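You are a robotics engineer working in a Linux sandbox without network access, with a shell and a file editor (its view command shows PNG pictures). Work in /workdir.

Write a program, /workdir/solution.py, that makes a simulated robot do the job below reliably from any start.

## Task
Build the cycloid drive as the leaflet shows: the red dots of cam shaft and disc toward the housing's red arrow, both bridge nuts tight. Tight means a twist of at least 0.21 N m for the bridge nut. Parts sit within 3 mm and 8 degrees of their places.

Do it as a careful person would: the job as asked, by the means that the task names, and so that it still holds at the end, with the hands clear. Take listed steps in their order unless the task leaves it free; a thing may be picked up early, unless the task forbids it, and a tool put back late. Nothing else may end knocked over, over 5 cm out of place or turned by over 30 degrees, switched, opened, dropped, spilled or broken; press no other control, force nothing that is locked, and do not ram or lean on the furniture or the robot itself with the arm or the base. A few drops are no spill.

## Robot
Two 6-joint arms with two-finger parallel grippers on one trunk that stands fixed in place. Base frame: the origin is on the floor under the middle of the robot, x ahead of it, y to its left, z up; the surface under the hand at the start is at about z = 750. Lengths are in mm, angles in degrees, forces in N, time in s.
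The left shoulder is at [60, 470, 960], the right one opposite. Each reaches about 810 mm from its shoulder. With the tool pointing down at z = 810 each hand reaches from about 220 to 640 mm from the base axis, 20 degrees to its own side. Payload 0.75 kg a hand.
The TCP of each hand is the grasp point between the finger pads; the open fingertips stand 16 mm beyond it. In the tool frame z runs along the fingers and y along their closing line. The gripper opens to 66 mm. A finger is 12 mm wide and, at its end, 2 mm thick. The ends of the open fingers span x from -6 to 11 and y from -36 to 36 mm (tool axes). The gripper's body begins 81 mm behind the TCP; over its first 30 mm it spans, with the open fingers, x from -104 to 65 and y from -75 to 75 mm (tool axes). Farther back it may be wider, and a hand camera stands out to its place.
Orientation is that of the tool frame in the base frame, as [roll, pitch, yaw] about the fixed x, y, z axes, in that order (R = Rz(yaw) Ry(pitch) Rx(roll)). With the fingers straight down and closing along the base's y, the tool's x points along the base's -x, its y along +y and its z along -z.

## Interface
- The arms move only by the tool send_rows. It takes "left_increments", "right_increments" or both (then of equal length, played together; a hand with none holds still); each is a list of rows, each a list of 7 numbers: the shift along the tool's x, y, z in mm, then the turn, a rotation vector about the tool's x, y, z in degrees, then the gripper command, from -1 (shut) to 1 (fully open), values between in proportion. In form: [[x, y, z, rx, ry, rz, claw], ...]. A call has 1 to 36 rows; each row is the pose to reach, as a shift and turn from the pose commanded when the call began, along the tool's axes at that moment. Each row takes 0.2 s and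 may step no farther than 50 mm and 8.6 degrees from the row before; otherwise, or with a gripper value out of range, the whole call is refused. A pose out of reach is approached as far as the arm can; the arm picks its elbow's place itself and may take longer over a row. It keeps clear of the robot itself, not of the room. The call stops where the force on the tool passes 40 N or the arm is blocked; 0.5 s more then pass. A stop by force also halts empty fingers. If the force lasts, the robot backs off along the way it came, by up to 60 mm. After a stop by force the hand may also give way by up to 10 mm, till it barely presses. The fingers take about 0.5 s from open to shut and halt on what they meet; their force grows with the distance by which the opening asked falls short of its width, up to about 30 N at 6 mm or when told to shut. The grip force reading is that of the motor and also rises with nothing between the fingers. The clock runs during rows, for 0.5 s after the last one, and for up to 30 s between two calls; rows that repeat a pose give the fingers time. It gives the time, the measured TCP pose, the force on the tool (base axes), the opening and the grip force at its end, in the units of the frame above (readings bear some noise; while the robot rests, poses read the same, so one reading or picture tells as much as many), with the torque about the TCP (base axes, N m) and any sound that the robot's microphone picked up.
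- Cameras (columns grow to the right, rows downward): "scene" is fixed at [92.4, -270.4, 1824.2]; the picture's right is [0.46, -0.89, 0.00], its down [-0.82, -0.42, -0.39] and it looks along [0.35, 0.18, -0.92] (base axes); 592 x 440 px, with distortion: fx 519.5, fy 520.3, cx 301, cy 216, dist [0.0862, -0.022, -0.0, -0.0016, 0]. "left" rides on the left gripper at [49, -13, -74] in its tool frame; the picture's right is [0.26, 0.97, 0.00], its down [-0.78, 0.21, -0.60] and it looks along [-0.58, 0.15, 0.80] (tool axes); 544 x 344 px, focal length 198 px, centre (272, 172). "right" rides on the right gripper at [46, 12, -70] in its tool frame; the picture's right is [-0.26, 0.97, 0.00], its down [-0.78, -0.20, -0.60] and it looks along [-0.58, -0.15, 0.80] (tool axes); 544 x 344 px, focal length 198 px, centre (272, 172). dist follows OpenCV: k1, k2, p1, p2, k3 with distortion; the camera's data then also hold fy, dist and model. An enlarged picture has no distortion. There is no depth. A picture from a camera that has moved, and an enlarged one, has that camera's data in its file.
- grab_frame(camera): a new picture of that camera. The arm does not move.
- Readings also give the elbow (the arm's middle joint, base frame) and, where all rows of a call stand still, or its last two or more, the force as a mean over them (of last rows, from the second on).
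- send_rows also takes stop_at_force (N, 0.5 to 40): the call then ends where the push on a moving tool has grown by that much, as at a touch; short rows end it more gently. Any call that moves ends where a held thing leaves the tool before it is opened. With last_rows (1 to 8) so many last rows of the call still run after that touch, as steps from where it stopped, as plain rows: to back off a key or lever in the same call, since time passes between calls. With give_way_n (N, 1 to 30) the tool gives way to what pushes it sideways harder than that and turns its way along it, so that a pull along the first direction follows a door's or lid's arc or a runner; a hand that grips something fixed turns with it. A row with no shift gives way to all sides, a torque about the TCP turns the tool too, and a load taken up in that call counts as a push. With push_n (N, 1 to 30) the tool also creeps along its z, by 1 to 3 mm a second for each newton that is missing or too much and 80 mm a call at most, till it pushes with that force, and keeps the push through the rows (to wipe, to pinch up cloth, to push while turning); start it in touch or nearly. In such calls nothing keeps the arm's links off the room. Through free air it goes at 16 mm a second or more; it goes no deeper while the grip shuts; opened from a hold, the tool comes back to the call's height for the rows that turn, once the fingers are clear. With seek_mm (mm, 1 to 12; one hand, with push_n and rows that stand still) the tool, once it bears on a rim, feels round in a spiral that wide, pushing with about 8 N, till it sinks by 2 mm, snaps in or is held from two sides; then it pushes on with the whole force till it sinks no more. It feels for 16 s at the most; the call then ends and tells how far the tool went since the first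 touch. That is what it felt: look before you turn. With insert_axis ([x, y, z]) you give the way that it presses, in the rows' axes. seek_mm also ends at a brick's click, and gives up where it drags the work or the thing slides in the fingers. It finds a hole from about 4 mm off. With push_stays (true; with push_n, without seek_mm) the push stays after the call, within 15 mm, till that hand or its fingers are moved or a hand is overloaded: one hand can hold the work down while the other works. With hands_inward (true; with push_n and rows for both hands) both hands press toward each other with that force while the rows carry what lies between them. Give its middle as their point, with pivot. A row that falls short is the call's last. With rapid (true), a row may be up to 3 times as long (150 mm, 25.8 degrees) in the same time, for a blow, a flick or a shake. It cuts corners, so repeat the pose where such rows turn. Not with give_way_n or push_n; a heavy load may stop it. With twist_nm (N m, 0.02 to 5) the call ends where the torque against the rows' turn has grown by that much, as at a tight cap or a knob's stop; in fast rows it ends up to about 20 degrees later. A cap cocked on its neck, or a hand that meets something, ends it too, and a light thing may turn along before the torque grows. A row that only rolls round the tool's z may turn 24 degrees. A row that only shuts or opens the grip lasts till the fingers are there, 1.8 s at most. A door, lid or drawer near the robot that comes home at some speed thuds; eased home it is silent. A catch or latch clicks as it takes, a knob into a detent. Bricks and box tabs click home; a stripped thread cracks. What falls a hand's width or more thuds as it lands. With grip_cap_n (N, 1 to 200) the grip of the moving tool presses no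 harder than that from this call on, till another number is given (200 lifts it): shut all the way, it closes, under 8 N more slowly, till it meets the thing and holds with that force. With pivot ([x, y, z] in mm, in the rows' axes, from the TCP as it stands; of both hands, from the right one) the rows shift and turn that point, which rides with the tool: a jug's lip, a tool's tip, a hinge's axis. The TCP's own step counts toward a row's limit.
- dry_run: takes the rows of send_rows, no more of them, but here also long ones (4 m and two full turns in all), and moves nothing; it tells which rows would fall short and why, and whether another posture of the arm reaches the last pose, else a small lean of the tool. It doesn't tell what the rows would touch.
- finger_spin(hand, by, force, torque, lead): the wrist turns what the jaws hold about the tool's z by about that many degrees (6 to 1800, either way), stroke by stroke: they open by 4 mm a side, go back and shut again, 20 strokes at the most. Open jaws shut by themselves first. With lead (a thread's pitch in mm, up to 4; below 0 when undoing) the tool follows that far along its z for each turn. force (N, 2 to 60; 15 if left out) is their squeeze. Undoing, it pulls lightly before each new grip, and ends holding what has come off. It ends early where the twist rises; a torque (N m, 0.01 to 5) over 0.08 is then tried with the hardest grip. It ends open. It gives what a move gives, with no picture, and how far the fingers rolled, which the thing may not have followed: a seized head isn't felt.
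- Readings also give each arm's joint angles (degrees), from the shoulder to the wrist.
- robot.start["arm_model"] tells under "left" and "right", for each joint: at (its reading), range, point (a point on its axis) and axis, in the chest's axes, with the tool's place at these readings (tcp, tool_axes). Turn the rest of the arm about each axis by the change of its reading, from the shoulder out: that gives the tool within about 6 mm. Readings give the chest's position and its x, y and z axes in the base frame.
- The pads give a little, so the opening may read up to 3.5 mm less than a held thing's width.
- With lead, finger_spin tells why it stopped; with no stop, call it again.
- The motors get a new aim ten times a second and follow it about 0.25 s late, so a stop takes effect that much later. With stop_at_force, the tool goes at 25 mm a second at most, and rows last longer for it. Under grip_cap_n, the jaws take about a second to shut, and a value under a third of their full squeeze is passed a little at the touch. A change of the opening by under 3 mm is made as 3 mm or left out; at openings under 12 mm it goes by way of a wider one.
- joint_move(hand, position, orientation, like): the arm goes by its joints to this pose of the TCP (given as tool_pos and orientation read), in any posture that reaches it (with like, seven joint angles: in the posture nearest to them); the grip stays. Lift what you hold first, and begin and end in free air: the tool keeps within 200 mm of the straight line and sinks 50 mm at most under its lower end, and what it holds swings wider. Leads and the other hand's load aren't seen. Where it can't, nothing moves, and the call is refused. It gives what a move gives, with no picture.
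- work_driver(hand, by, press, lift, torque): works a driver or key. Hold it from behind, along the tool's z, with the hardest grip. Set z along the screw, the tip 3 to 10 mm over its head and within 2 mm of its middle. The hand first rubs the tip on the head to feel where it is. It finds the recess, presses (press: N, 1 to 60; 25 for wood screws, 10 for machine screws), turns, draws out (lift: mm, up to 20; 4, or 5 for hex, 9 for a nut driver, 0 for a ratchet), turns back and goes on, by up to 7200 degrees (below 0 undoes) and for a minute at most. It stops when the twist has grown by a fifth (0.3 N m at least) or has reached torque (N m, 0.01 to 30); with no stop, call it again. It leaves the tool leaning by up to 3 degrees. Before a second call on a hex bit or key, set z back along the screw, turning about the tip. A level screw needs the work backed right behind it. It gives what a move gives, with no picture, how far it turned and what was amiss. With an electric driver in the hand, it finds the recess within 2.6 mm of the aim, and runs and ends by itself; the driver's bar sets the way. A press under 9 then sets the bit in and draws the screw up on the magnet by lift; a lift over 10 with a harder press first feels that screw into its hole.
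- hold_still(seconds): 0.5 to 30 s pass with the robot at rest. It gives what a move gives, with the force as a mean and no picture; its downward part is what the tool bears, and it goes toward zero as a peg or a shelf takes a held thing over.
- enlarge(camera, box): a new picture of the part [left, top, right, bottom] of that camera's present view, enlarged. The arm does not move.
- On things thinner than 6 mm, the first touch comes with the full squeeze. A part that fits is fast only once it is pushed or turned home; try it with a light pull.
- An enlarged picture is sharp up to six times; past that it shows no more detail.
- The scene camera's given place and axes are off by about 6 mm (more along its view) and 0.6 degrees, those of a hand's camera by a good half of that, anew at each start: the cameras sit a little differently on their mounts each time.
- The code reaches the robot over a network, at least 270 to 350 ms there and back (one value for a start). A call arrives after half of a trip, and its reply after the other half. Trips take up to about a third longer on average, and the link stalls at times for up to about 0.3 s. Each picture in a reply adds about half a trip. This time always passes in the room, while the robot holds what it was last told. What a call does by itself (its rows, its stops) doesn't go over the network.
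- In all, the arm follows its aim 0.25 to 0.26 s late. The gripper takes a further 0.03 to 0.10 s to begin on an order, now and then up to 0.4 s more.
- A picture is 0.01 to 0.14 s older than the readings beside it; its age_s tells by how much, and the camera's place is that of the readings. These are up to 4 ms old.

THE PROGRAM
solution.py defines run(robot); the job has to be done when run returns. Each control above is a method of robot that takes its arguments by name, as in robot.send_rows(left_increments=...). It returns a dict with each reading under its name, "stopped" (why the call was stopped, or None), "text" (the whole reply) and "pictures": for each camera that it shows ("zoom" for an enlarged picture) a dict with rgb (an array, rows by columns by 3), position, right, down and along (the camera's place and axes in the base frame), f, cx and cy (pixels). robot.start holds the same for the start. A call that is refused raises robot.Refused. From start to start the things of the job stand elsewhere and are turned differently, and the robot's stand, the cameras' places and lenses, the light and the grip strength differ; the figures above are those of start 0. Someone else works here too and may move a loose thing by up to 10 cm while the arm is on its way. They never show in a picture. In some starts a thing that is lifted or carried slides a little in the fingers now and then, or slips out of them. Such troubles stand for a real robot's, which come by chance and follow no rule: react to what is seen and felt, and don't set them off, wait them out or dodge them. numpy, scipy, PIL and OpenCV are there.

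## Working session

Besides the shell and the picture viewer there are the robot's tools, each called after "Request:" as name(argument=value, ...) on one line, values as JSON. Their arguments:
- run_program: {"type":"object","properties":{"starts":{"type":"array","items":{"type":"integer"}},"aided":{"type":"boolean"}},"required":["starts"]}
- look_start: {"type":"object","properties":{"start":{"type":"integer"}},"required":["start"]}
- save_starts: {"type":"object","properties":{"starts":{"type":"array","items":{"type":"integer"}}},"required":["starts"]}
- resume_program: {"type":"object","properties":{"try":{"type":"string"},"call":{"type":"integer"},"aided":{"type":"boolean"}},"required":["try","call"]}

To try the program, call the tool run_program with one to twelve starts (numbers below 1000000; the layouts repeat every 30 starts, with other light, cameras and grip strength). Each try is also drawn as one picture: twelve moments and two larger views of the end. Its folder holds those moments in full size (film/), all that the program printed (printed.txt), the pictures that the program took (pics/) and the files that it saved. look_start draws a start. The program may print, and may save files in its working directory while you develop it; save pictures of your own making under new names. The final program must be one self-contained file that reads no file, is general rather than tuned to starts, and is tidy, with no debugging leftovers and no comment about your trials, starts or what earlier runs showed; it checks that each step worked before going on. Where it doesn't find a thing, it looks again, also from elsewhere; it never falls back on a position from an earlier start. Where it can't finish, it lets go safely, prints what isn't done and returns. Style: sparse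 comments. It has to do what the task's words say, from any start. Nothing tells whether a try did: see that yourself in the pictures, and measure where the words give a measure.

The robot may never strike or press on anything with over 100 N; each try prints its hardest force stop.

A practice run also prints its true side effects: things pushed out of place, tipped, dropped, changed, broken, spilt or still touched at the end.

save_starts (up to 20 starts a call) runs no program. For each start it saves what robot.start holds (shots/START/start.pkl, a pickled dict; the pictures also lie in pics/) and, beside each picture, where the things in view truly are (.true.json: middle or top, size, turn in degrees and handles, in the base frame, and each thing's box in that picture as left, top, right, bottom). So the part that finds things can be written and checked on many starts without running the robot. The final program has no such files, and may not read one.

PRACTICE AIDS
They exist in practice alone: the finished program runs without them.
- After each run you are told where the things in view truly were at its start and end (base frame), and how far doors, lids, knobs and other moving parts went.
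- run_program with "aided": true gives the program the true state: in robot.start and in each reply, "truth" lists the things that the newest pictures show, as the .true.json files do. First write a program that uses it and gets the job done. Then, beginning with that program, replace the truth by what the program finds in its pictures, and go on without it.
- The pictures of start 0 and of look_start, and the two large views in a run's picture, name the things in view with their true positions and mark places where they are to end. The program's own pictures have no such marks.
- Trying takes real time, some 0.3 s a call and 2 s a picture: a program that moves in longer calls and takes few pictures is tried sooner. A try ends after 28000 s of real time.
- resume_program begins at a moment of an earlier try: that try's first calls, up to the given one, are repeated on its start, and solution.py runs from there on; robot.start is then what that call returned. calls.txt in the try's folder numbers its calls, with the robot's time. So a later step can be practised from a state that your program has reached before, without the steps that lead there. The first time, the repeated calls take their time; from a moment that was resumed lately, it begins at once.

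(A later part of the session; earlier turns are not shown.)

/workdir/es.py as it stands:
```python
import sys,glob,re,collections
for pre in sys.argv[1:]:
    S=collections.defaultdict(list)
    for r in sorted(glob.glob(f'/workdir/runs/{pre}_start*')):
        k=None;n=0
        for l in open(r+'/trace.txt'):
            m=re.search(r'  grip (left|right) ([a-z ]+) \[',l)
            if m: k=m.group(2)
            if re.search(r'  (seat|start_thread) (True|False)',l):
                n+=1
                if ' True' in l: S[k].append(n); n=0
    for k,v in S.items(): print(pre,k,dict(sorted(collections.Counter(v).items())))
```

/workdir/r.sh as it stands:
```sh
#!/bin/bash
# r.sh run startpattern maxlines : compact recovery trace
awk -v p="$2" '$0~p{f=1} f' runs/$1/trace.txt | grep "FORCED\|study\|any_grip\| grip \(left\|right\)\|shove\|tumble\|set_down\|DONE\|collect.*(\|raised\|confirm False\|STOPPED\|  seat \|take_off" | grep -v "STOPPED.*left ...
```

```bash
cd /workdir && sed -n 1,330p src/80_job.py
```

```text
# ---------------------------------------------------------------- handling parts

RETRIES = np.r_[np.zeros((2, 3)), polar(1.0, np.arange(3) * 120 * DEG)]
THREAD, PITCH, STROKE = 6.0, 1.0, -300 * DEG
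SNUG_TWIST, TIGHT_TWIST, FIRM_TWIST = 0.12, 0.26, 0.32


class Slipped(Exception):
    """The part is no longer held as it was."""


def sits(part, pose):
    return (pose is not None and norm((pose - part.pose)[:2, 3]) < 2.8 and (pose - part.pose)[2, 3] < 2.8
            and lean(pose) < 6 * DEG)


def tight(twists):
    """Whether these readings, which hold some friction of the wrist, show a nut to be tight."""
    first, second, third = sorted(twists + [0, 0, 0], reverse=True)[:3]
    return (first + second) / 2 > FIRM_TWIST or third > TIGHT_TWIST


class Hands:
    """The moves that pick up, put down, insert and turn parts."""

    def __init__(self, robot):
        self.bench = Bench(robot)
        self.lost, self.misses, self.shoves = {}, 0, 0

    def descend(self, arm, pose, point, rises):
        """Lowers a point of the tool to these heights above where the pose has it, and gives the last miss."""
        arm.go([raised(arm, pose, rises[0])], 12)
        return [arm.steer(shift(Z * rise) @ pose, point) for rise in rises[1:]][-1]

    def grip(self, arm, thing, hold, part=None):
        """Shuts the fingers on a loose thing, or on a fitted part, where a last look shows it. Gives its pose."""
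        bench, kind, width, part = self.bench, thing.kind, thing.width, part or thing
        bench.use(arm)
        tool = thing.pose @ hold
        roomy = bench.terrain(part).headroom(tool, finger_points(width + ROOMY), 3) > 0.3
        arm.set_opening(width + (ROOMY if roomy else SNUG))
        over = thing.corners[:, 2].max() - carry(tool, finger_points(width))[:, 2].min()
        arm.failures.append(tool)
        travel(arm, bench.terrain(), raised(arm, tool, over + 20))
        seen = Thing(kind, thing.pose, np.array([4, 4, 1.5]), np.array([1.5, 1.5, 3]) * DEG)
        fit = sharpen(seen, arm.picture(box_around(thing.middle, kind.span / 2 + 9)), bench.bodies(part), 9)
        if fit.score < min(0.45, kind.least - 0.04) or norm(seen.middle - thing.middle) > 9:
            return None
        for _ in range(3):
            miss = self.descend(arm, seen.pose @ hold, PAD, (max(over + 3, 14), 6, 1))
            if norm(miss) > 1.5:
                miss = arm.steer(seen.pose @ hold, PAD)
            if norm(miss) < 2.5:
                break
        if norm(miss) < 4.5:
            arm.open_to(0)
        if not width - 4.5 < arm.opening < width + 2.5:
            self.release(arm, width + (ROOMY if roomy else SNUG))
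            return None
        arm.failures.pop()
        return seen.pose

    def release(self, arm, opening):
        arm.load = None
        with contextlib.suppress(Stopped):
            arm.open_to(opening)
            arm.go([raised(arm, arm.tool, 15), raised(arm, arm.tool, 42)], (8, 20))

    def pick(self, thing, grip):
        arm, thing.pose, thing.width = grip.arm, grip.pose, grip.width
        pose = self.grip(arm, thing, grip.hold)
        self.bench.loose.remove(thing)
        self.misses = self.misses + 1 if pose is None else 0
        if pose is None:
            self.lost[thing.kind] = thing
            return
        held = inverse(arm.tool) @ pose
        pad = carry(held @ grip.hold, PAD)
        if thing.kind.rolls and abs(held[1, 2]) < 0.7:
            held = shift(pad) @ turn(np.cross(held[:3, 2], unit(held[:3, 2] * (1 - Y)))) @ shift(-pad) @ held
        arm.load = Thing(thing.kind, shift(-Y * pad) @ held)
        arm.load.width, arm.load.origin = grip.width, pose if thing.kind.rolls or pose[2, 2] > 0 else None
        if thing.kind is BRIDGE:
            self.bench.rails.append((Shape().slab(32, 60, -RAILS, 0), thing.pose))

    def shove(self, thing):
        """Pushes a part that can't be gripped toward the open. Tells whether there was a way to."""
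        bench = self.bench
        cost, arm, tools = best_shove(bench.terrain(thing), bench.arms, thing)
        if cost == np.inf or self.shoves > 7:
            return False
        self.misses, self.shoves = 0, self.shoves + 1
        bench.use(arm)
        arm.set_opening(0)
        travel(arm, bench.terrain(), raised(arm, tools[0], 35))
        bench.loose.remove(thing)
        self.lost[thing.kind] = thing
        self.descend(arm, tools[0], Z * TIP, (20, 8, 1))
        arm.go(arm.joints_for(tools[1:]), 3)
        self.release(arm, 0)
        return True

    def feel(self, arm):
        """Makes sure that the fingers still hold their part."""
        if arm.opening < arm.load.width - 4.5:
            self.lost[arm.load.kind], arm.load = Thing(arm.load.kind, arm.tool @ arm.load.pose), None
            raise Slipped

    def inspect(self, arm, others=()):
        """Measures how the part lies in the fingers. Tells whether that is as thought, or None if it isn't seen."""
        self.feel(arm)
        load, was = arm.load, arm.load.pose
        box = box_around(load.middle, min(load.kind.span / 2, 45) + 2, -12, 12)
        view = arm.picture(carry(arm.tool, box)).seen_from(arm.mount)
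        view.screens = [(finger_solids(load.width + 1), inverse(arm.mount))]
        fit = fit_held(load, view, [(shape, inverse(arm.tool) @ pose) for shape, pose in others])
        if fit and fit.score > (0.6 if others else 0.48):
            load.pose = fit.pose
            return norm(load.pose[:3, 3] - was[:3, 3]) < 4 and norm(load.pose[:3, 2] - was[:3, 2]) < 4 * DEG

    def held_as_thought(self, arm):
        verdict = self.inspect(arm)
        if verdict is None:
            raise Slipped
        return verdict

    def height(self, arm, target):
        """How far the held part is above the target."""
        self.feel(arm)
        return (arm.tool @ arm.load.pose)[2, 3] - target[2, 3]

    def set_down(self, arm, pose, blind=False):
        bench, load = self.bench, arm.load
        thing = Thing(load.kind, pose)
        settle(thing, bench.ground())
        arm.failures.append(thing.pose @ inverse(load.pose))
        travel(arm, bench.terrain(), raised(arm, arm.failures[-1], 25))
        if not blind and not self.held_as_thought(arm):
            arm.failures.pop()
            return
        bench.bad_spots.append(thing.middle)
        self.descend(arm, thing.pose @ inverse(load.pose), load.pose[:3, 3], (12, 4, 0, -3))
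        if self.height(arm, thing.pose) > 5 and not blind:
            raise Slipped
        bench.bad_spots.pop()
        arm.failures.pop()
        thing.pose = arm.tool @ load.pose
        settle(thing, bench.ground())
        bench.loose.append(thing)
        self.release(arm, load.width + 22)

    def tumble(self, arm):
        """Lowers the held part onto an edge, and draws the fingers out from under it."""
        bench, load = self.bench, arm.load
        thing = Thing(load.kind, arm.tool @ load.pose)
        pose = best_tumble(bench.terrain(), arm, bench.free_spots(thing))
        arm.failures.append(pose @ inverse(load.pose))
        travel(arm, bench.terrain(), raised(arm, arm.failures[-1], 25))
        self.descend(arm, arm.failures[-1], load.pose[:3, 3], (12, 4, 0, -1))
        self.lost[load.kind], arm.load = Thing(load.kind, pose), None
        arm.open_to(load.width + ROOMY)
        arm.go([raised(arm, arm.tool @ shift(-Z * back), 2) for back in (20, 45, 70)], 4)

    def wiggle(self, arm):
        """Circles the fingertips a little, pressing a little more."""
        angle = np.arange(1, 25) * np.pi / 4
        size, circle = np.sin(angle / 6) * DEG, np.zeros((24, 6))
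        circle[:, 1] = np.minimum(angle, 6) * 0.04 * DEG
        circle[:, 3:] = size[:, None] * np.c_[0.8 * np.cos(angle), 0.8 * np.sin(angle), 2 * np.sin(angle / 2)]
        arm.send(list(arm.aim + circle))

    def centre_bridge(self, arm, pose):
        """Lines the bridge up with the end of the shaft, which shows through its middle hole."""
        for _ in range(3):
            end, aim = Thing(SHAFT_END, pose, np.array([2, 2, 0.05]), 0.1 * DEG), arm.aim
            view = arm.picture(box_around(end.middle, 12))
            view.screens = []
            if sharpen(end, view, reach=3).score > 0.4:
                arm.line_up(end.pose @ inverse(arm.load.pose), arm.load.pose[:3, 3])
            if arm.aim is aim:
                return

    def enter(self, arm, target, gate, depth=2.5):
        """Brings the held part through a gate above the target. Tells whether it went in."""
        mouth = shift(Z * gate) @ target @ inverse(arm.load.pose)
        arm.go([raised(arm, mouth, 13)], 12)
        arm.line_up(mouth, arm.load.pose[:3, 3])
        if arm.load.kind is BRIDGE:
            self.centre_bridge(arm, mouth @ arm.load.pose)
        arm.sink(self.height(arm, target) - gate + depth + 2)
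        if self.height(arm, target) > gate - depth:
            arm.sink(2.5)
        if self.height(arm, target) > gate - depth:
            self.wiggle(arm)
        return self.height(arm, target) < gate - depth

    def press(self, arm, target):
        """Pushes the held part down to the target. Tells whether it got there."""
        tool, rises = target @ inverse(arm.load.pose), np.arange(self.height(arm, target), 0, -6)[1:]
        arm.go([raised(arm, tool, rise) for rise in [*rises, -3]], 3, onward=True)
        if self.height(arm, target) > 2.5:
            arm.steer(shift(Z * -3) @ tool, arm.load.pose[:3, 3])
        if self.height(arm, target) > 2.5:
            self.wiggle(arm)
        return self.height(arm, target) < 3

    def mesh(self, arm, target):
        """Turns the flange on the shaft bit by bit, till its pins drop into the disc's holes."""
        for spin in sorted(np.arange(-40, 46, 5) * DEG, key=abs)[1:]:
            turned = target @ turn(Z * spin)
            joints = raised(arm, turned @ inverse(arm.load.pose), 11)
            if arm.leeway(joints) > -3 * DEG:
                arm.go([raised(arm, arm.tool, 6), joints], 10)
                if self.press(arm, turned):
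                    return True
        return False

    def level(self, arm, others, limit):
        self.inspect(arm, others)
        return lean(arm.tool @ arm.load.pose) < limit

    def seat(self, arm, target, seat, housing):
        """Takes the held part through its gates and down to the target. Tells whether it is seen to be there."""
        others = [(HOUSING.shape, housing)] + [part.body for part in self.bench.assembly(housing)]
        if not all(self.enter(arm, target, gate) for gate in seat.gates):
            return False
        if arm.load.kind is BRIDGE:
            arm.sink(max(0.0, self.height(arm, target) - seat.gates[0] + 7))
            if not self.level(arm, others, 2.8 * DEG):
                arm.go([raised(arm, target @ inverse(arm.load.pose), seat.gates[0] + 5)], 4)
                return False
        return ((self.press(arm, target) or arm.load.kind is FLANGE and self.mesh(arm, target))
                and self.level(arm, others, 7 * DEG) and (self.height(arm, target) < 3 or self.press(arm, target)))

    def start_thread(self, arm, target, turns):
        """Turns the held nut onto its stud, and tells whether it then withstands a light pull."""
        self.enter(arm, target, STUD - NUT_LEVEL)
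        if self.height(arm, target) < THREAD + 1.8:
            arm.follow(arm.course(shift(Z * (THREAD - 4)) @ target @ turns @ inverse(arm.load.pose)))
        before = self.height(arm, target)
        arm.go([raised(arm, arm.tool, 8)], 4)
        return self.height(arm, target) < min(before + 4, THREAD + 4.5)

    def insert(self, arm, pose, seat):
        """Takes the held part to this pose in the housing's frame. Gives the housing's pose if it got there."""
        bench, load, kind = self.bench, arm.load, arm.load.kind
        if kind is NUT:
            grips = np.array([turn(Z * spin) for spin in SPINS]) @ inverse(load.pose)
            _, hold, turns = best_turn(bench.terrain(), Thing(NUT, bench.housing.pose @ pose), STROKE, [arm], grips)
            pose = pose @ hold @ load.pose
        arm.failures.append(bench.housing.pose @ pose @ inverse(load.pose))
        for offset in RETRIES:
            tool = bench.housing.pose @ pose @ inverse(load.pose) @ shift(-Y * arm.aside * (kind is BRIDGE))
            over = CLUTTER + 14 - carry(tool, hull_points(arm))[:, 2].min()
            travel(arm, bench.terrain(), raised(arm, tool, max(over, seat.gates[0] + 25)))
            if not self.held_as_thought(arm):
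                arm.failures.pop()
                return None
            housing = bench.sight_housing(arm, 65 if kind.radius < 20 and kind is not NUT else 90)
            if housing is None:
                return None
            target = housing @ shift(offset) @ pose
            if self.start_thread(arm, target, turns) if kind is NUT else self.seat(arm, target, seat, housing):
                arm.failures.pop()
                return housing

    def locate(self, part, housing=None):
        """Where looks show a part that should be in its seat, in the housing's frame; None if they don't."""
        bench, kind, pose = self.bench, part.kind, None
        for bearing in (None, 0, 70, -70):
            arm = bench.busy
            if bearing is not None:
                bench.face(arm, carry(bench.housing.pose, part.middle), 170, bearing, 20)
            if bearing is not None or housing is None:
                housing = bench.sight_housing(arm, 75)
            if housing is None:
                continue
            others = [(HOUSING.shape, housing)] + [other.body for other in bench.assembly(housing, part)]
            view = arm.picture(box_around(carry(housing, part.middle), kind.span / 2 + 5))
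            spins = np.outer((0, 12, -12, 24, -24, 36, -36) if kind is SHAFT else (0,), Z * DEG)
            guesses = [Thing(kind, housing @ part.pose @ turn(Z * yaw), np.array([1, 1, 2.5]), np.array([2, 2, 10]) * DEG)
                       for yaw in np.arange(5 if kind is SHAFT and part is bench.fitted[-1] else 1) * 72 * DEG]
            score, seen = max(((sharpen(guess, view, others, 3, turns=spins).score, inverse(housing) @ guess.pose)
                               for guess in guesses), key=lambda item: item[0])
            if score > (0.45 if kind is SHAFT else 0.58) and (seen - part.pose)[2, 3] > -4.5:
                pose = seen
                if sits(part, pose):
                    part.pose = standing(part.pose[:3, 3], yaw_of(pose))
                    break
        return pose

    def measure(self, part):
        """Corrects a fitted part's turn by a look at it, and tells whether it is in its seat."""
        return sits(part, self.locate(part))

    def grip_to_turn(self, part, angle):
        """Grips a fitted part. Gives the arm, and the tool's poses for turning it toward that angle."""
        bench = self.bench
        for _ in range(4):
            thing = Thing(part.kind, bench.housing.pose @ part.pose)
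            arms = sorted(bench.arms, key=lambda arm: arm is not bench.busy)
            arm, hold, turns = best_turn(bench.terrain(part), thing, angle, arms, np.concatenate(holds(part.kind)[:13]))
            pose = self.grip(arm, thing, hold, part)
            if pose is not None:
                return arm, upright(pose, thing.pose[2, 3]) @ turns @ hold
            self.measure(part)
        raise Unfinished(f"the fitted {part.kind.name} can't be gripped")

    def twist(self, part, angle):
        """Turns a fitted part about its axis, as far toward that angle as one grip allows."""
        arm, tools = self.grip_to_turn(part, angle)
        motions = tools @ inverse(tools[0])
        arm.follow(arm.course(motions @ arm.tool)[1:])
        part.pose = part.pose @ turn(turn_of(motions[-1]))
        self.release(arm, part.kind.width + SNUG + 2)

    def stroke(self, arm, tools, twists):
        """Turns the held nut through these poses, in short steps once it bears. Tells whether it went all the way."""
        aims, count, bears = arm.course(shift(-1.2 * Z) @ tools)[1:], 1, False
        while len(aims) and not tight(twists) and arm.opening > NUT.width - 2.5:
            arm.follow(aims[:count])
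            twists.append(arm.twist)
            bears |= arm.twist > SNUG_TWIST
            aims, count = aims[count:], 1 if bears and max(twists[-3:]) > SNUG_TWIST else 3
        if bears:
            arm.unwind()
        return not len(aims)
```

```bash
cd /workdir && sed -n 331,600p src/80_job.py; cat src/90_run.py; cat t15.py t14.py off.py v3.py
```

```text
    def grip_again(self, arm, tools):
        """Turns the open fingers back round the nut and shuts them. Tells whether they hold it."""
        arm.follow(arm.course(tools[::-1]))
        if norm(arm.tool[:3, 3] - tools[0, :3, 3]) > 2.5:
            self.descend(arm, tools[0], Z * TIP, (12, 6, 1))
        arm.open_to(0)
        return abs(arm.opening - NUT.width + 1) < 3

    def screw_down(self, nut):
        """Turns a started nut, stroke by stroke, and tells whether it got tight and is down on the bridge."""
        arm, turned, twists = None, 0.0, []
        while not tight(twists) and turned < 2 * THREAD:
            if arm is None:
                arm, tools = self.grip_to_turn(nut, STROKE)
            whole, sink = self.stroke(arm, tools, twists), (len(tools) - 1) * NOTCH / (2 * np.pi) * PITCH
            fall = shift(-Z * np.clip(nut.pose[2, 3] - PLATE - NUT_LEVEL, 0, THREAD if tight(twists) else sink))
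            nut.pose, tools, turned = fall @ nut.pose, fall @ tools, turned + sink
            arm.open_to(NUT.width + 13)
            if tight(twists) or turned >= 2 * THREAD or not (whole and self.grip_again(arm, tools)):
                arm = self.release(arm, NUT.width + 13)
        return tight(twists) and self.measure(nut)


# ---------------------------------------------------------------- the job

class Fitter(Hands):
    """The leaflet's steps. Each can be called again, and goes on from where the work stands."""

    plan = None

    def fitted(self, kind):
        return [part for part in self.bench.fitted if part.kind is kind]

    def fetch(self, kind, seats):
        """Picks up the part of this kind that is easiest to bring to a seat."""
        bench = self.bench
        if not any(thing.kind is kind for thing in bench.loose):
            bench.search(kind)
        things, ground = [thing for thing in bench.loose if thing.kind is kind], bench.ground()
        things = [thing for thing in things if ground.height(thing.middle) > TABLE + MAT_HEIGHT + 1] or things
        for detours in (False, True):
            self.plan = Plan(bench, min(things, key=lambda thing: abs(thing.pose[2, 2])), seats, detours)
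            cost, thing = min(((self.plan.best_grip(thing).cost, thing) for thing in things), key=lambda item: item[0])
            if cost < 7:
                break
        if kind is not PIN or cost == np.inf or lies(thing.pose):
            if not bench.study(thing):
                bench.loose.remove(thing)
                self.lost[kind] = thing
                return
            self.plan = Plan(bench, thing, seats, True)
        grip = self.choose_grip(thing)
        if (grip is None or self.misses > 3) and self.shove(thing):
            return
        if grip is None:
            raise Unfinished(f"no grip suits the {kind.name}")
        self.pick(thing, grip)

    def choose_grip(self, thing):
        for _ in range(40):
            grip = self.plan.any_grip(thing)
            if grip.cost == np.inf:
                return None
            self.bench.use(grip.arm)
            grip.arm.set_opening(grip.width + ROOMY)
            if grip.arm.may_reach(grip.pose @ grip.hold):
                return grip
            grip.arm.barred.append(grip.pose @ grip.hold)

    def replan(self, arm, seats):
        thing = copy.copy(arm.load)
        thing.pose = arm.tool @ thing.pose
        return Plan(self.bench, thing, seats, True)

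    def deliver(self, arm, seats):
        """Takes the held part to a seat, or to a spot where it can be gripped better."""
        self.feel(arm)
        bench, kind, held = self.bench, arm.load.kind, (arm, inverse(arm.load.pose), arm.load.width)
        plan, self.plan = self.plan, None
        if plan is None or plan.best_stop(*held)[0] > 9:
            plan = self.replan(arm, seats)
        cost, pose, seat = plan.best_stop(*held)
        if cost == np.inf:
            self.put_aside(arm)
            return
        if seat is None:
            self.set_down(arm, pose)
            return
        housing = self.insert(arm, inverse(plan.housing) @ pose, seat)
        if housing is None:
            return
        thing = Thing(kind, arm.tool @ arm.load.pose)
        self.release(arm, arm.load.width + SNUG + 2)
        fitted, pose = self.confirm(thing, seat, housing if kind is PIN else None)
        if pose is None:
            self.lost[kind] = thing
        elif not fitted:
            bench.loose.append(Thing(kind, bench.housing.pose @ pose))

    def confirm(self, thing, seat, housing=None):
        """Looks for a part in a seat, and counts it as fitted if it is home. Gives that, and the pose seen."""
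        part = Thing(thing.kind, standing(seat.pose[:3, 3] + Z * (THREAD - 0.5) * (thing.kind is NUT),
                                          yaw_of(inverse(self.bench.housing.pose) @ thing.pose)))
        self.bench.fitted.append(part)
        pose = self.locate(part, housing)
        if not sits(part, pose):
            self.bench.fitted.remove(part)
        return sits(part, pose), pose

    def recover(self, thing, seats):
        """Looks for a lost part where it last was: in a seat there, and then all around."""
        for seat in seats:
            near = norm((carry(self.bench.housing.pose, seat.pose[:3, 3]) - thing.middle)[:2]) < 12
            if near and self.confirm(thing, seat)[0]:
                return
        self.bench.search_near(thing.kind, thing.middle)

    def install(self, kind, seats):
        """Brings a part of this kind to each of the seats."""
        bench, doubts = self.bench, 0
        for _ in range(32 + 8 * len(seats)):
            free = [seat for seat in seats
                    if all(norm(part.pose[:2, 3] - seat.pose[:2, 3]) > 5 for part in self.fitted(kind))]
            if not free:
                return
            try:
                if kind in self.lost:
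                    self.recover(self.lost.pop(kind), free)
                elif not bench.busy.load:
                    self.fetch(kind, free)
                elif doubts > 2:
                    self.put_aside(bench.busy)
                else:
                    self.deliver(bench.busy, free)
            except (Stopped, Slipped):
                doubts += 1
            doubts *= bool(bench.busy.load)
        raise Unfinished(f"the {kind.name} could not be fitted")

    def put_aside(self, arm):
        self.feel(arm)
        plan = self.replan(arm, [])
        for drop in (2, 6, 12):
            cost, pose, _ = plan.best_stop(arm, inverse(arm.load.pose), arm.load.width, drop)
            if cost < np.inf:
                self.set_down(arm, pose, blind=True)
                return
        self.tumble(arm)

    def take_off(self, part):
        arm, tools = self.grip_to_turn(part, NOTCH)
        self.bench.fitted.remove(part)
        arm.load = Thing(part.kind, inverse(arm.tool) @ self.bench.housing.pose @ part.pose)
        self.put_aside(arm)

    def cam_error(self):
        shaft, = self.fitted(SHAFT)
        if not self.measure(shaft):
            raise Unfinished("the cam shaft is not in its place")
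        return yaw_of(shaft.pose)

    def point_cam(self, tolerance):
        for attempt in range(8):
            error = self.cam_error()
            if abs(error) < tolerance + attempt * 0.4 * DEG:
                return
            self.twist(*self.fitted(SHAFT), -error)
        raise Unfinished("the cam's dot does not point to the arrow")

    def fit_pins(self):
        self.install(PIN, [Seat(hole - 8 * Z, 0, (8,)) for hole in RING])

    def fit_shaft(self):
        self.install(SHAFT, [Seat(-CAM_FOOT * Z, 0, (CAM_FOOT,))])
        self.point_cam(5 * DEG)

    def fit_bush(self):
        self.install(BUSH, [Seat(ECCENTRIC * X, 0, (SHAFT_TOP - CAM_FOOT, CAM_TOP - CAM_FOOT))])
        self.point_cam(5 * DEG)

    def fit_disc(self):
        self.install(DISC, [Seat(ECCENTRIC * X, 0, (19.2,))])

    def fit_flange(self):
        for attempt in range(4):
            for flange in self.fitted(FLANGE):
                self.take_off(flange)
            self.point_cam(2.5 * DEG)
            self.install(FLANGE, [Seat(2.7 * Z, 0, (SHAFT_TOP - CAM_FOOT - 20,))])
            if abs(self.cam_error()) < (5.5 + attempt / 2) * DEG:
                return
        raise Unfinished("the cam turns away from the arrow under the flange")

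    def fit_bridge(self):
        self.install(BRIDGE, [Seat(BRIDGE_LEVEL * Z, 0, (STUD - BRIDGE_LEVEL,))])

    def tighten(self, nut):
        for _ in range(4):
            with contextlib.suppress(Stopped):
                if self.screw_down(nut):
                    return
        raise Unfinished("a bridge nut does not get tight")

    def fit_nuts(self):
        self.install(NUT, [Seat(post + NUT_LEVEL * Z, 0, (STUD - NUT_LEVEL,)) for post in POSTS])
        first, second = self.fitted(NUT)
        for nut in (second, first, second):
            self.tighten(nut)

    def withdraw(self):
        """Puts down what a hand still holds, and clears the work."""
        bench = self.bench
        arm = bench.busy or bench.arms[0]
        for _ in range(3):
            with contextlib.suppress(Unfinished, Stopped, Slipped, arm.robot.Refused):
                if arm.load:
                    self.put_aside(arm)
        with contextlib.suppress(Stopped, arm.robot.Refused):
            travel(arm, bench.terrain(), bench.rest_joints(arm))


def run(robot):
    fitter = Fitter(robot)
    steps = [("finding the parts", fitter.bench.survey), ("the ring pins", fitter.fit_pins),
             ("the cam shaft", fitter.fit_shaft), ("the bush", fitter.fit_bush), ("the disc", fitter.fit_disc),
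             ("the flange", fitter.fit_flange), ("the bridge", fitter.fit_bridge), ("the nuts", fitter.fit_nuts)]
    stops = 0
    while steps:
        try:
            steps[0][1]()
            steps, stops = steps[1:], 0
        except (Stopped, Slipped, Unfinished, robot.Refused) as trouble:
            stops += 1
            if stops > 4 or isinstance(trouble, Unfinished):
                print(f"Not done: {', '.join(name for name, _ in steps)}; {trouble}.")
                break
    fitter.withdraw()
    if not steps:
        print("The drive is built and both nuts are tight.")

# practice only: let go of parts in mid-air
import random,re
random.seed(os.getcwd())
DROPS={DISC:2,FLANGE:2,BRIDGE:3}
_send=Arm.send
def send(a,path):
    k=a.load and a.load.kind
    if k and DROPS.get(k) and len(path)>12 and sys._getframe(2).f_code.co_name=='travel' and sys._getframe(3).f_code.co_name=='insert':
        DROPS[k]-=1; b=sys._getframe(3).f_locals['bench']
        d=[norm((a.pose_at(q)[:3,3]-b.housing.pose[:3,3])[:2]) for q in path]; want=random.uniform(30,170)
        n=min(max(6,next((i for i,x in enumerate(d) if x<want),len(path))),len(path)-3); _send(a,path[:n-3])
        rows=a.rows_for(path[n-3:n+2]); a.aim=path[n+1]; c=2*min(66,a.load.width+16)/66-1
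        v=polar(random.uniform(0,4 if k is BRIDGE else 6.5),random.uniform(0,6.3)); rows[:,3:]=np.outer([1,2,3,4,4],v)
        a.read(a.robot.send_rows(**{a.side+'_increments':np.c_[rows,[-1,-1,-1,c,c]].tolist()})); at=a.tool[:3,3]
        a.play(np.zeros((3,6))); a.back_off()
        say('FORCED DROP',k.name,n,len(path),at.round(),round(want),'housing',b.housing.pose[:3,3].round())
        raise Stopped('dropped')
    _send(a,path)
Arm.send=send
_col=Bench.collect
def collect(b,kinds,views,area,ceiling,askew=False):
    if not askew and len(views)<20 and len(b.fitted)>9:
        pickle.dump(dict(kind=kinds[0].name,area=area,ceiling=ceiling,views=[(v.rgb,v.focal,v.centre,v.pose) for v in views]),open(f'views_{NOW[1]}.pkl','wb')); dump(type('F',(),dict(bench=b)),f'v{NOW[1]}')
    return _col(b,kinds,views,area,ceiling,askew)
Bench.collect=collect
_cg=Fitter.choose_grip
def choose_grip(s,t):
    r=_cg(s,t)
    if r is None: dump(s,f'nogrip{NOW[1]}')
    return r
Fitter.choose_grip=choose_grip
def nuts(s): raise Unfinished('harness ends before the nuts')
Fitter.fit_nuts=nuts

def run(robot):
    d=os.path.basename(os.getcwd()).split('_')[1]
    resume(robot,f'/workdir/runs/042_{d}/state_flange.pkl','bridge')
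_cb=Hands.centre_bridge
"""offline: restore a state with a fake robot"""
import os,sys
os.makedirs('/tmp/off',exist_ok=True); os.chdir('/tmp/off')
exec(open('/workdir/lib.py').read()); exec(open('/workdir/trace.py').read())
class Fake:
    class Refused(Exception): pass
    def __init__(s): s.start=pickle.load(open('/workdir/shots/0/start.pkl','rb'))
    def hold_still(s,**k): return s.start
def load(path):
    f=Fitter(Fake()); d=restore(f.bench,'/workdir/runs/'+path)
    for a in f.bench.arms: a.joints=d['arms'][a.side]['joints']
    return f,f.bench
exec(open('/workdir/v1.py').read())
b,kind,views,area,ceil=case('040_start22',305)
Bench.study=lambda s,t:(print('study',t.middle,t.score),True)[1]
b.collect([kind],views,area,ceil); print([t.middle for t in b.loose if t.kind is kind])
```

```bash
cd /workdir && cat trace.py; cat v1.py; ls runs | grep 048; python3 es.py 048 | tail -20
```

```text
# ======== development harness ========
import sys, os, pickle, time, traceback
sys.path.insert(0,'/workdir')
np.set_printoptions(precision=2,suppress=True,linewidth=220)
LOG=open('trace.txt','w'); NOW=[0.0,0]; NK=[0]; TRUTH=[None]; KEEP=[False]
U=np.r_[1,1,1,DEG,DEG,DEG]
def say(*a): print(f'{NOW[0]:6.0f} #{NOW[1]}',*a,file=LOG,flush=True)
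class Rec2:
    def __init__(s,robot):
        s._r=robot; s.start=robot.start; s.Refused=robot.Refused
        if 'left' not in s.start.get('pictures',{}) or 'right' not in s.start['pictures']: s.start=pickle.load(open('/workdir/shots/0/start.pkl','rb'))
    def __getattr__(s,name):
        def f(**kw):
            NOW[1]+=1
            r=getattr(s._r,name)(**kw); NOW[0]=r.get('time_s',NOW[0])
            tr={t['name']:t for t in r.get('truth',[]) or []}
            if 'drive housing' in tr: TRUTH[0]={n.split()[-1]:round(float(wrap((tr[n]['yaw']-tr['drive housing']['yaw'])*DEG)/DEG)) for n in('cam shaft','lobed disc','output flange') if n in tr}
            if r.get('stopped'): say('STOPPED',name,r['stopped'])
            for l in r.get('text','').split('\n'):
                if 'sound' in l.lower() or 'crack' in l or 'thud' in l or 'out of reach' in l: say('SOUND',l[:150])
            return r
        return f
def keep(view,items,name):
    im=np.clip(255*(view.rgb/230.)**.7,0,255).astype(np.uint8)
    for sh,T,oth in items:
        P,_,_=view.contour(sh,T,oth)
        for u in view.project(P): cv2.circle(im,tuple(int(round(a*16)) for a in u),8,(0,255,0),-1,cv2.LINE_AA,4)
    cv2.imwrite(f'k{NK[0]:03d}_{name}.jpg',im[...,::-1]); NK[0]+=1
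_sharpen=sharpen
def sharpen(thing,view,others=(),*a,**k):
    was=thing.pose; f=_sharpen(thing,view,others,*a,**k); who=sys._getframe(1).f_code.co_name
    if who=='<genexpr>': who='locate'
    if who not in('search_parts','scrutinise','survey','<listcomp>') and (who!='locate' or f.score>.45 or thing.kind is not SHAFT):
        say(f'  see {who} {thing.kind.name} k{NK[0]} sc {f.score:.2f} sh {f.share:.2f} d',gap(was,thing.pose)/U); keep(view,[(thing.shape,f.pose,others)],who)
    return f
_scr=scrutinise
def scrutinise(thing,views,others):
    was=thing.pose; s=_scr(thing,views,others); say(f'  study {thing.kind.name} k{NK[0]} n{len(views)} sc {s:.2f}',thing.middle,'lean',round(lean(thing.pose)/DEG,1),'d',gap(was,thing.pose)/U)
    for v in views: keep(v,[(thing.shape,_sharpen(Thing(thing.kind,thing.pose,1.5,.2*DEG),v,others).pose,others)],'study')
    return s
_af=align_flange
def align_flange(fl,views,others):
    t=_af(fl,views,others); say('  flange yaw',round(yaw_of(fl.pose)/DEG,1),f'k{NK[0]}',np.round(t[::6]),t.max().round())
    for v in views:
        p=_sharpen(Thing(FLANGE,fl.pose,2,.2*DEG),v,others).pose; keep(v,[(flange_pins(),p,[(Shape().rod(36,17.3,22.3),p)])],'flange')
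def wrapm(cls,name,fmt):
    f=getattr(cls,name)
    def g(*a,**k):
        try: r=f(*a,**k)
        except Exception as e: say(' ',name,'raised',repr(e)); raise
        say(' ',name,*fmt(r,*a,**k)); return r
    setattr(cls,name,g)
def st(a): return f"F{np.array(a.reply[a.side+'_ft_force']).round()} op{a.opening}"
def off(a,target):
    p=inverse(target)@a.tool@a.load.pose; return np.r_[(a.tool@a.load.pose)[:3,3]-target[:3,3],lean(p)/DEG,yaw_of(p)/DEG]
wrapm(Hands,'descend',lambda r,s,a,*x,**k:(r,st(a)))
wrapm(Hands,'enter',lambda r,s,a,t,g,d=0:(r,g,off(a,t)))
wrapm(Hands,'wiggle',lambda r,s,a:(st(a),))
wrapm(Hands,'press',lambda r,s,a,t:(r,off(a,t),st(a)))
wrapm(Hands,'mesh',lambda r,s,a,t:(r,off(a,t),st(a)))
wrapm(Hands,'start_thread',lambda r,s,a,t,u:(r,len(u),off(a,t),st(a)))
wrapm(Hands,'stroke',lambda r,s,a,q,tw:(r,len(q),np.array(tw[-4:]),'z',round(a.tool[2,3]-TABLE-PLATE-NUT_LEVEL-TIP,1),st(a)))
_fo=Arm.follow
def follow(a,aims):
    _fo(a,aims)
    if a.twist>0.17 and a.opening<31: say('  twist',len(aims),round(a.twist,2),round((a.aim-a.joints)[5]/DEG,1),st(a))
Arm.follow=follow
wrapm(Hands,'grip_again',lambda r,s,a,t:(r,a.tool[:3,3]-t[0,:3,3],st(a)))
wrapm(Hands,'screw_down',lambda r,s,n:(r,))
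wrapm(Hands,'insert',lambda r,s,a,p,seat:(r is not None,st(a)))
wrapm(Hands,'grip',lambda r,s,a,t,h,p=None:(a.side,t.kind.name,t.middle.round(),'lean',round(lean(t.pose)/DEG),'tilt',round(float(tilt_of(h))/DEG),None if r is None else gap(a.tool,r@h)/U,st(a)))
wrapm(Hands,'inspect',lambda r,s,a,o=():(r,carry(a.load.pose,Z*a.load.kind.level),a.load.pose[:3,2]))
wrapm(Hands,'set_down',lambda r,s,a,p,blind=0:(p[:3,3],round(lean(p)/DEG),blind))
wrapm(Hands,'locate',lambda r,s,p,h=None:(None if r is None else (r[:3,3]-p.pose[:3,3],round(lean(r)/DEG,1)),p.kind.name,'yaw',round(yaw_of(p.pose)/DEG,1),TRUTH[0] if p.kind is not PIN else ''))
wrapm(Hands,'twist',lambda r,s,p,an:(round(an/DEG),))
wrapm(Fitter,'install',lambda r,s,k,seats:('DONE',k.name,f'cpu {time.process_time():.0f}'))
wrapm(Fitter,'confirm',lambda r,s,*a:(r[0],))
wrapm(Hands,'level',lambda r,s,a,o,l:(r,round(lean(a.tool@a.load.pose)/DEG,1)))
wrapm(Fitter,'take_off',lambda r,s,p:())
wrapm(Bench,'follow_housing',lambda r,s,a:(s.housing.pose[:3,3],yaw_of(s.housing.pose)/DEG))
wrapm(Bench,'search_near',lambda r,s,k,p:(k.name,p))
_bs=Plan.best_stop
def best_stop(s,a,*x):
    r=_bs(s,a,*x)
    if a.load: say('  best_stop',a.side,round(float(r[0]),1),'seat' if r[2] else 'spot',r[1][:3,3].round(),round(lean(r[1])/DEG))
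    return r
Plan.best_stop=best_stop
wrapm(Plan,'any_grip',lambda r,s,t:(round(float(r.cost),1),r.arm.side,'width',r.width,'at',carry(r.hold,PAD).round(),'hand tilt',round(float(tilt_of(r.pose@r.hold))/DEG)))
_mr=Arm.may_reach
def may_reach(a,p):
    r=_mr(a,p)
    if not r: say('  BARRED',p[:3,3])
    return r
Arm.may_reach=may_reach
wrapm(Arm,'line_up',lambda r,a,p,pt:(carry(a.tool,pt)-carry(p,pt),'bend',round(a.joints[2]/DEG)))
wrapm(Hands,'seat',lambda r,s,a,t,*x:(r,off(a,t)))
_fh=fit_held
def fit_held(load,view,others=()):
    f=_fh(load,view,others)
    if f: say(f'  held {load.kind.name} k{NK[0]} sc {f.score:.2f} sh {f.share:.2f} d',gap(load.pose,f.pose)/U); keep(view,[(load.shape,f.pose,others)],'held')
    return f
wrapm(Bench,'sweep',lambda r,*a:(len(r),'views'))
wrapm(Bench,'search',lambda r,s,k:(k.name,))
wrapm(Bench,'calibrate_arm',lambda r,s,a:(a.side,r,len(s.sightings),a.errors[:6]/DEG))
wrapm(Bench,'collect',lambda r,s,k,*a,**kw:(f'cpu {time.process_time():.0f}',[x.name for x in k],[(*t.middle.round().astype(int).tolist(),round(lean(t.pose)/DEG),round(float(getattr(t,'score',0)),2)) for x in k for t in s.loose if t.kind is x]))
_jog=Arm.jog
def jog(a,step,pace=4.0):
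    was=a.joints; _jog(a,step,pace)
    if a.load: say('      jog',sys._getframe(1).f_code.co_name,step/DEG,'got',(a.joints-was)/DEG,(a.tool@a.load.pose)[:3,3])
Arm.jog=jog
_pl=Arm.play
def play(a,rows):
    was=a.joints; r=_pl(a,rows); rep=np.array(a.reply[a.side+'_joint angles'])
    if sys._getframe(1).f_code.co_name=='send' and (np.abs(a.aim-a.joints).max()>5*DEG or abs(rep[5]-a.joints[4]/DEG)>1):
        say('ASTRAY',a.side,len(rows),'from',(was/DEG).round(),'aim',(a.aim/DEG).round(),'is',(a.joints/DEG).round(),'rep',rep,[l[:200] for l in a.reply['text'].split('\n') if not l.startswith(('left_','right_','chest','time'))])
    return r
Arm.play=play
KINDS={k.name:k for k in (HOUSING,MAT,STAND,PIN,SHAFT,BUSH,DISC,FLANGE,BRIDGE,NUT)}
def dump(f,name):
    b=f.bench; P=lambda L:[(t.kind.name,t.pose) for t in L]
    pickle.dump(dict(call=NOW[1],housing=b.housing.pose,mats=P(b.mats),loose=P(b.loose),fitted=P(b.fitted),extent=b.extent,busy=b.busy.side,rails=[p for _,p in b.rails],
        arms={a.side:dict(errors=a.errors,aim=a.aim,ways=a.ways,claw=a.claw,given_mount=a.given_mount,joints=a.joints,load=a.load and (a.load.kind.name,a.load.pose),wide=(a.wide.focal,a.wide.centre)) for a in b.arms}),open(f'state_{name}.pkl','wb'))
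    say('STATE',name)
def restore(b,path):
    d=pickle.load(open(path,'rb')); NOW[1]=d['call']; T=lambda L:[Thing(KINDS[n],p) for n,p in L]
    b.housing=Thing(HOUSING,d['housing']); b.mats=T(d['mats']); b.loose=T(d['loose']); b.fitted=T(d['fitted']); b.extent=d['extent']; b.rails=[(Shape().slab(32,60,-RAILS,0),p) for p in d['rails']]
    for a in b.arms:
        e=dict(d['arms'][a.side]); w=e.pop('wide'); a.wide=View(Image(np.zeros((344,544,3),np.uint8)),*w,np.eye(4)); a.__dict__.update(e); a.load=a.load and Thing(KINDS[a.load[0]],a.load[1])
        if a.side==d['busy']: b.busy=a
    for a in b.arms: a.read(a.robot.hold_still(seconds=0.5))
    return d
def truth(r,*names):
    return [(t['name'][-6:],t['centre'],t['yaw'],t['tilt'],{k:v for k,v in t.items() if k not in('name','centre','yaw','tilt','size','foot_top_z','box')}) for t in r.get('truth',[]) if any(n in t['name'] for n in names)]

def staged(name):
    f=getattr(Fitter,name)
    def g(s): f(s); dump(s,name[4:])
    setattr(Fitter,name,g)
for n in ('pins','shaft','bush','disc','flange','bridge','nuts'): staged('fit_'+n)
_ft=Fitter.fetch
def fetch(s,kind,seats): dump(s,f'f{NOW[1]}'); return _ft(s,kind,seats)
Fitter.fetch=fetch
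_run=run
def run(robot):
    try:
        R=Rec2(robot); _run(R); verdict(R)
    except Exception: say(traceback.format_exc()); print('CRASH',traceback.format_exc()[-300:])
def verdict(R):
    if 'truth' not in R.start: return
    r=R.grab_frame(camera='scene'); pickle.dump(r.get('truth'),open('end_truth.pkl','wb')); say('END',TRUTH[0])
def resume(robot,path,*names):
    f=Fitter(Rec2(robot)); restore(f.bench,path)
    try:
        for n in names: getattr(f,'fit_'+n)()
        f.withdraw()
    except Exception: say(traceback.format_exc()); print('FAILED',traceback.format_exc()[-300:])
wrapm(Hands,'tumble',lambda r,s,a:([(t.middle.round(),round(lean(t.pose)/DEG)) for t in s.lost.values()],'hand tilt',round(float(tilt_of(a.tool))/DEG),st(a)))
wrapm(Hands,'shove',lambda r,s,t:(r,t.kind.name,t.middle.round(),round(lean(t.pose)/DEG),'to',s.bench.busy.tool[:3,3].round(),st(s.bench.busy)))
exec(open('/workdir/off.py').read())
def case(run,n):
    f,b=load(f'{run}/state_v{n}.pkl'); d=pickle.load(open(f'/workdir/runs/{run}/views_{n}.pkl','rb')); arm=b.busy
    views=[View(Image(rgb),fo,c,p,[(finger_solids(66),inverse(arm.mount))]) for rgb,fo,c,p in d['views']]
    return b,KINDS[d['kind']],views,d['area'],d['ceiling']
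def crops(views,point,r,name,things=(),others=()):
    out=[]
    for v in views:
        if v.shows(point[None],border=20)[0]:
            u=v.project(point); s=r*v.scale(point); k=150/s; M=np.array([[k,0,150-k*u[0]],[0,k,150-k*u[1]]])
            im=cv2.warpAffine(np.clip(255*(v.rgb/230.)**.7,0,255).astype(np.uint8),M,(300,300),flags=cv2.INTER_CUBIC)
            for t in things:
                for q in v.project(v.contour(t.shape,t.pose,others)[0]): cv2.circle(im,tuple(int(a) for a in (M@np.r_[q,1])*16),10,(0,255,0),-1,cv2.LINE_AA,4)
            out.append(im[...,::-1])
    cv2.imwrite('/workdir/v/'+name,np.concatenate(out[:5],1))
048_start106
048_start107
048_start109
048_start111
048_start117
048_start118
048_start120
048_start123
048_start126
048_start127
048_start134
048_start136
048 ring pin {1: 103, 2: 4, 4: 1}
048 cam shaft {1: 10, 2: 1, 3: 1}
048 bush {1: 12}
048 lobed disc {1: 12}
048 output flange {1: 7}
048 bridge plate {1: 2, 2: 2}
```

```bash
cd /workdir && ./r.sh 048_start118 "STATE bridge" 60 150; echo; ./r.sh 048_start136 "STATE bridge" 70 150
```

```text
(no output)
```

```bash
cd /workdir && ./r.sh 048_start118 "STATE flange" 60 150; echo; ./r.sh 048_start136 "STATE flange" 80 150
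```

```text
 3168 #1628 study BR k250 n2 sc 0.89 [ 423.7 -378.07 768.57] lean 1.2
 3168 #1628 any_grip 2.0 right width 45.2 at [-0. 0. 4.] hand tilt 0
 3182 #1635 grip right BR [ 424. -378. 770.] lean 0 tilt 0 [-1.76 -0.76 -2.22 -0.11 0.2 0.11] op45.5
 3194 #1640 FORCED DROP BR 26 36 [300. -92. 879.] 58 housing [296. -51. 750.]
 3255 #1672 study BR k253 n2 sc 0.45 [ 386.14 -163.82 765.49] lean 20.8
 3270 #1678 study BR k255 n2 sc 0.51 [ 341.25 -139.4 802.41] lean 20.3
 3281 #1684 study BR k257 n2 sc 0.53 [ 337.41 -136.09 802.77] lean 18.7
 3293 #1690 study BR k259 n2 sc 0.50 [ 367.91 -148.49 771.22] lean 27.0
 3301 #1694 study BR k261 n2 sc 0.38 [ 390.35 -174.99 777.03] lean 18.9
 3316 #1700 study BR k263 n2 sc 0.39 [ 364.79 -147.3 778.79] lean 20.3
 3519 #1821 ['bush', 'bridge nut'] [(386, 298, 766, 0, 0.86), (356, 211, 766, 0, 0.84)]
 3519 #1821 ['stand'] [(292, 161, 761, 0, 0.76)]
 3733 #1942 ['bush', 'bridge nut'] [(387, 298, 766, 0, 0.81), (356, 211, 766, 0, 0.79)]
 3733 #1942 ['stand'] [(290, 160, 761, 0, 0.74)]
 3755 #1948 study BR k265 n2 sc 0.85 [ 349.66 -134.32 781.51] lean 20.2
 3755 #1948 ['BR'] [(350, -134, 783, 20, 0.62)]
 3769 #1954 study BR k267 n2 sc 0.82 [ 348.84 -133.61 782.09] lean 20.0
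 3769 #1954 any_grip 5.5 right width 45.2 at [0. 0. 4.] hand tilt 20
 3784 #1961 grip right BR [ 349. -134. 783.] lean 20 tilt 0 [-2.2 -0.26 -2.11 1.29 -0.42 0.28] op45.5
 3794 #1966 FORCED DROP BR 12 20 [277. -69. 885.] 37 housing [296. -51. 750.]
 3854 #1998 study BR k270 n2 sc 0.81 [297.99 -90.58 802.82] lean 20.5
 3854 #1998 ['BR'] [(298, -91, 802, 21, 0.83)]
 3861 #2002 study BR k272 n2 sc 0.81 [297.92 -90.55 802.53] lean 20.2
 3861 #2002 any_grip inf left width 45.2 at [0. 0. 4.] hand tilt 20
 3861 #2002 shove False BR [298. -91. 802.] 20 to [242. -66. 875.] op66.0
 3861 #2002 install raised Unfinished('no grip suits the BR')

 1811 #940 study BR k192 n2 sc 0.94 [ 464.81 -420.97 770.94] lean 0.9
 1811 #940 any_grip 3.6 right width 45.2 at [0. 0. 4.] hand tilt 0
 1825 #947 grip right BR [ 465. -421. 770.] lean 0 tilt 0 [-1.17 -0.16 -1.61 -0.1 0.12 -0.02] op45.4
 1837 #952 FORCED DROP BR 26 29 [ 450. -131. 866.] 55 housing [397. -95. 750.]
 1865 #972 ['BR'] [(469, -158, 755, 0, 0.94)]
 1873 #976 study BR k195 n2 sc 0.89 [ 469.28 -157.03 754.73] lean 0.3
 1873 #976 any_grip inf left width 45.2 at [0. 0. 4.] hand tilt 0
 1893 #983 shove True BR [ 469. -157. 755.] 0 to [ 470. -198. 814.] op0.0
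 1920 #1001 ['BR'] [(465, -191, 762, 0, 0.8)]
 1930 #1005 study BR k197 n2 sc 0.87 [ 465. -188.5 757.69] lean 1.2
 1930 #1005 any_grip 6.4 right width 45.2 at [0. 0. 4.] hand tilt 0
 1944 #1013 grip right BR [ 465. -189. 755.] lean 0 tilt 0 [ 0.34 0.2 1.27 0.23 -0.06 -0.01] op45.4
 1954 #1018 FORCED DROP BR 10 13 [ 449. -131. 862.] 45 housing [397. -95. 750.]
 1978 #1036 ['BR'] [(462, -181, 755, 0, 0.95)]
 1997 #1044 study BR k200 n2 sc 0.87 [ 462.6 -180.93 754.98] lean 0.8
 1997 #1044 any_grip 12.5 right width 45.2 at [0. 0. 4.] hand tilt 0
 2011 #1051 grip right BR [ 463. -181. 755.] lean 0 tilt 0 [-0.71 -0.76 -1.21 -0.31 -0.14 -0.05] op45.4
 2115 #1111 insert raised Stopped('stopped in row 8 (right hand): the held thing left the tool; the commanded pose is now the measured one')
 2150 #1137 ['BR'] [(430, -199, 755, 0, 0.94)]
 2158 #1141 study BR k292 n2 sc 0.90 [ 430.49 -199.7 754.96] lean 0.4
 2158 #1141 any_grip inf left width 45.2 at [0. 0. 4.] hand tilt 0
 2178 #1148 shove True BR [ 430. -200. 755.] 0 to [ 457. -234. 816.] op0.0
 2202 #1164 ['BR'] [(448, -225, 755, 0, 0.93)]
 2210 #1168 study BR k294 n2 sc 0.93 [ 449.28 -223.63 755.04] lean 0.2
 2210 #1168 any_grip 45.4 right width 45.2 at [0. 0. 4.] hand tilt 0
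 2225 #1176 grip right BR [ 449. -224. 755.] lean 0 tilt 0 [ 0.78 -0.5 0. -0.35 -0.67 -0.21] op45.4
 2234 #1181 FORCED DROP BR 10 13 [ 450. -131. 863.] 73 housing [397. -95. 750.]
 2269 #1207 ['BR'] [(454, -209, 755, 0, 0.91)]
 2278 #1211 study BR k297 n2 sc 0.92 [ 455.27 -208.48 754.92] lean 0.3
 2278 #1211 any_grip 48.4 right width 45.2 at [0. 0. 4.] hand tilt 0
 2291 #1218 grip right BR [ 455. -208. 755.] lean 0 tilt 0 [-0.26 -0.16 -1.3 0.06 -0.06 -0.16] op45.4
 2350 #1253 install raised Unfinished('the BR could not be fitted')
 2365 #1260 set_down [ 455.02 -208.98 751.39] 1 True
```

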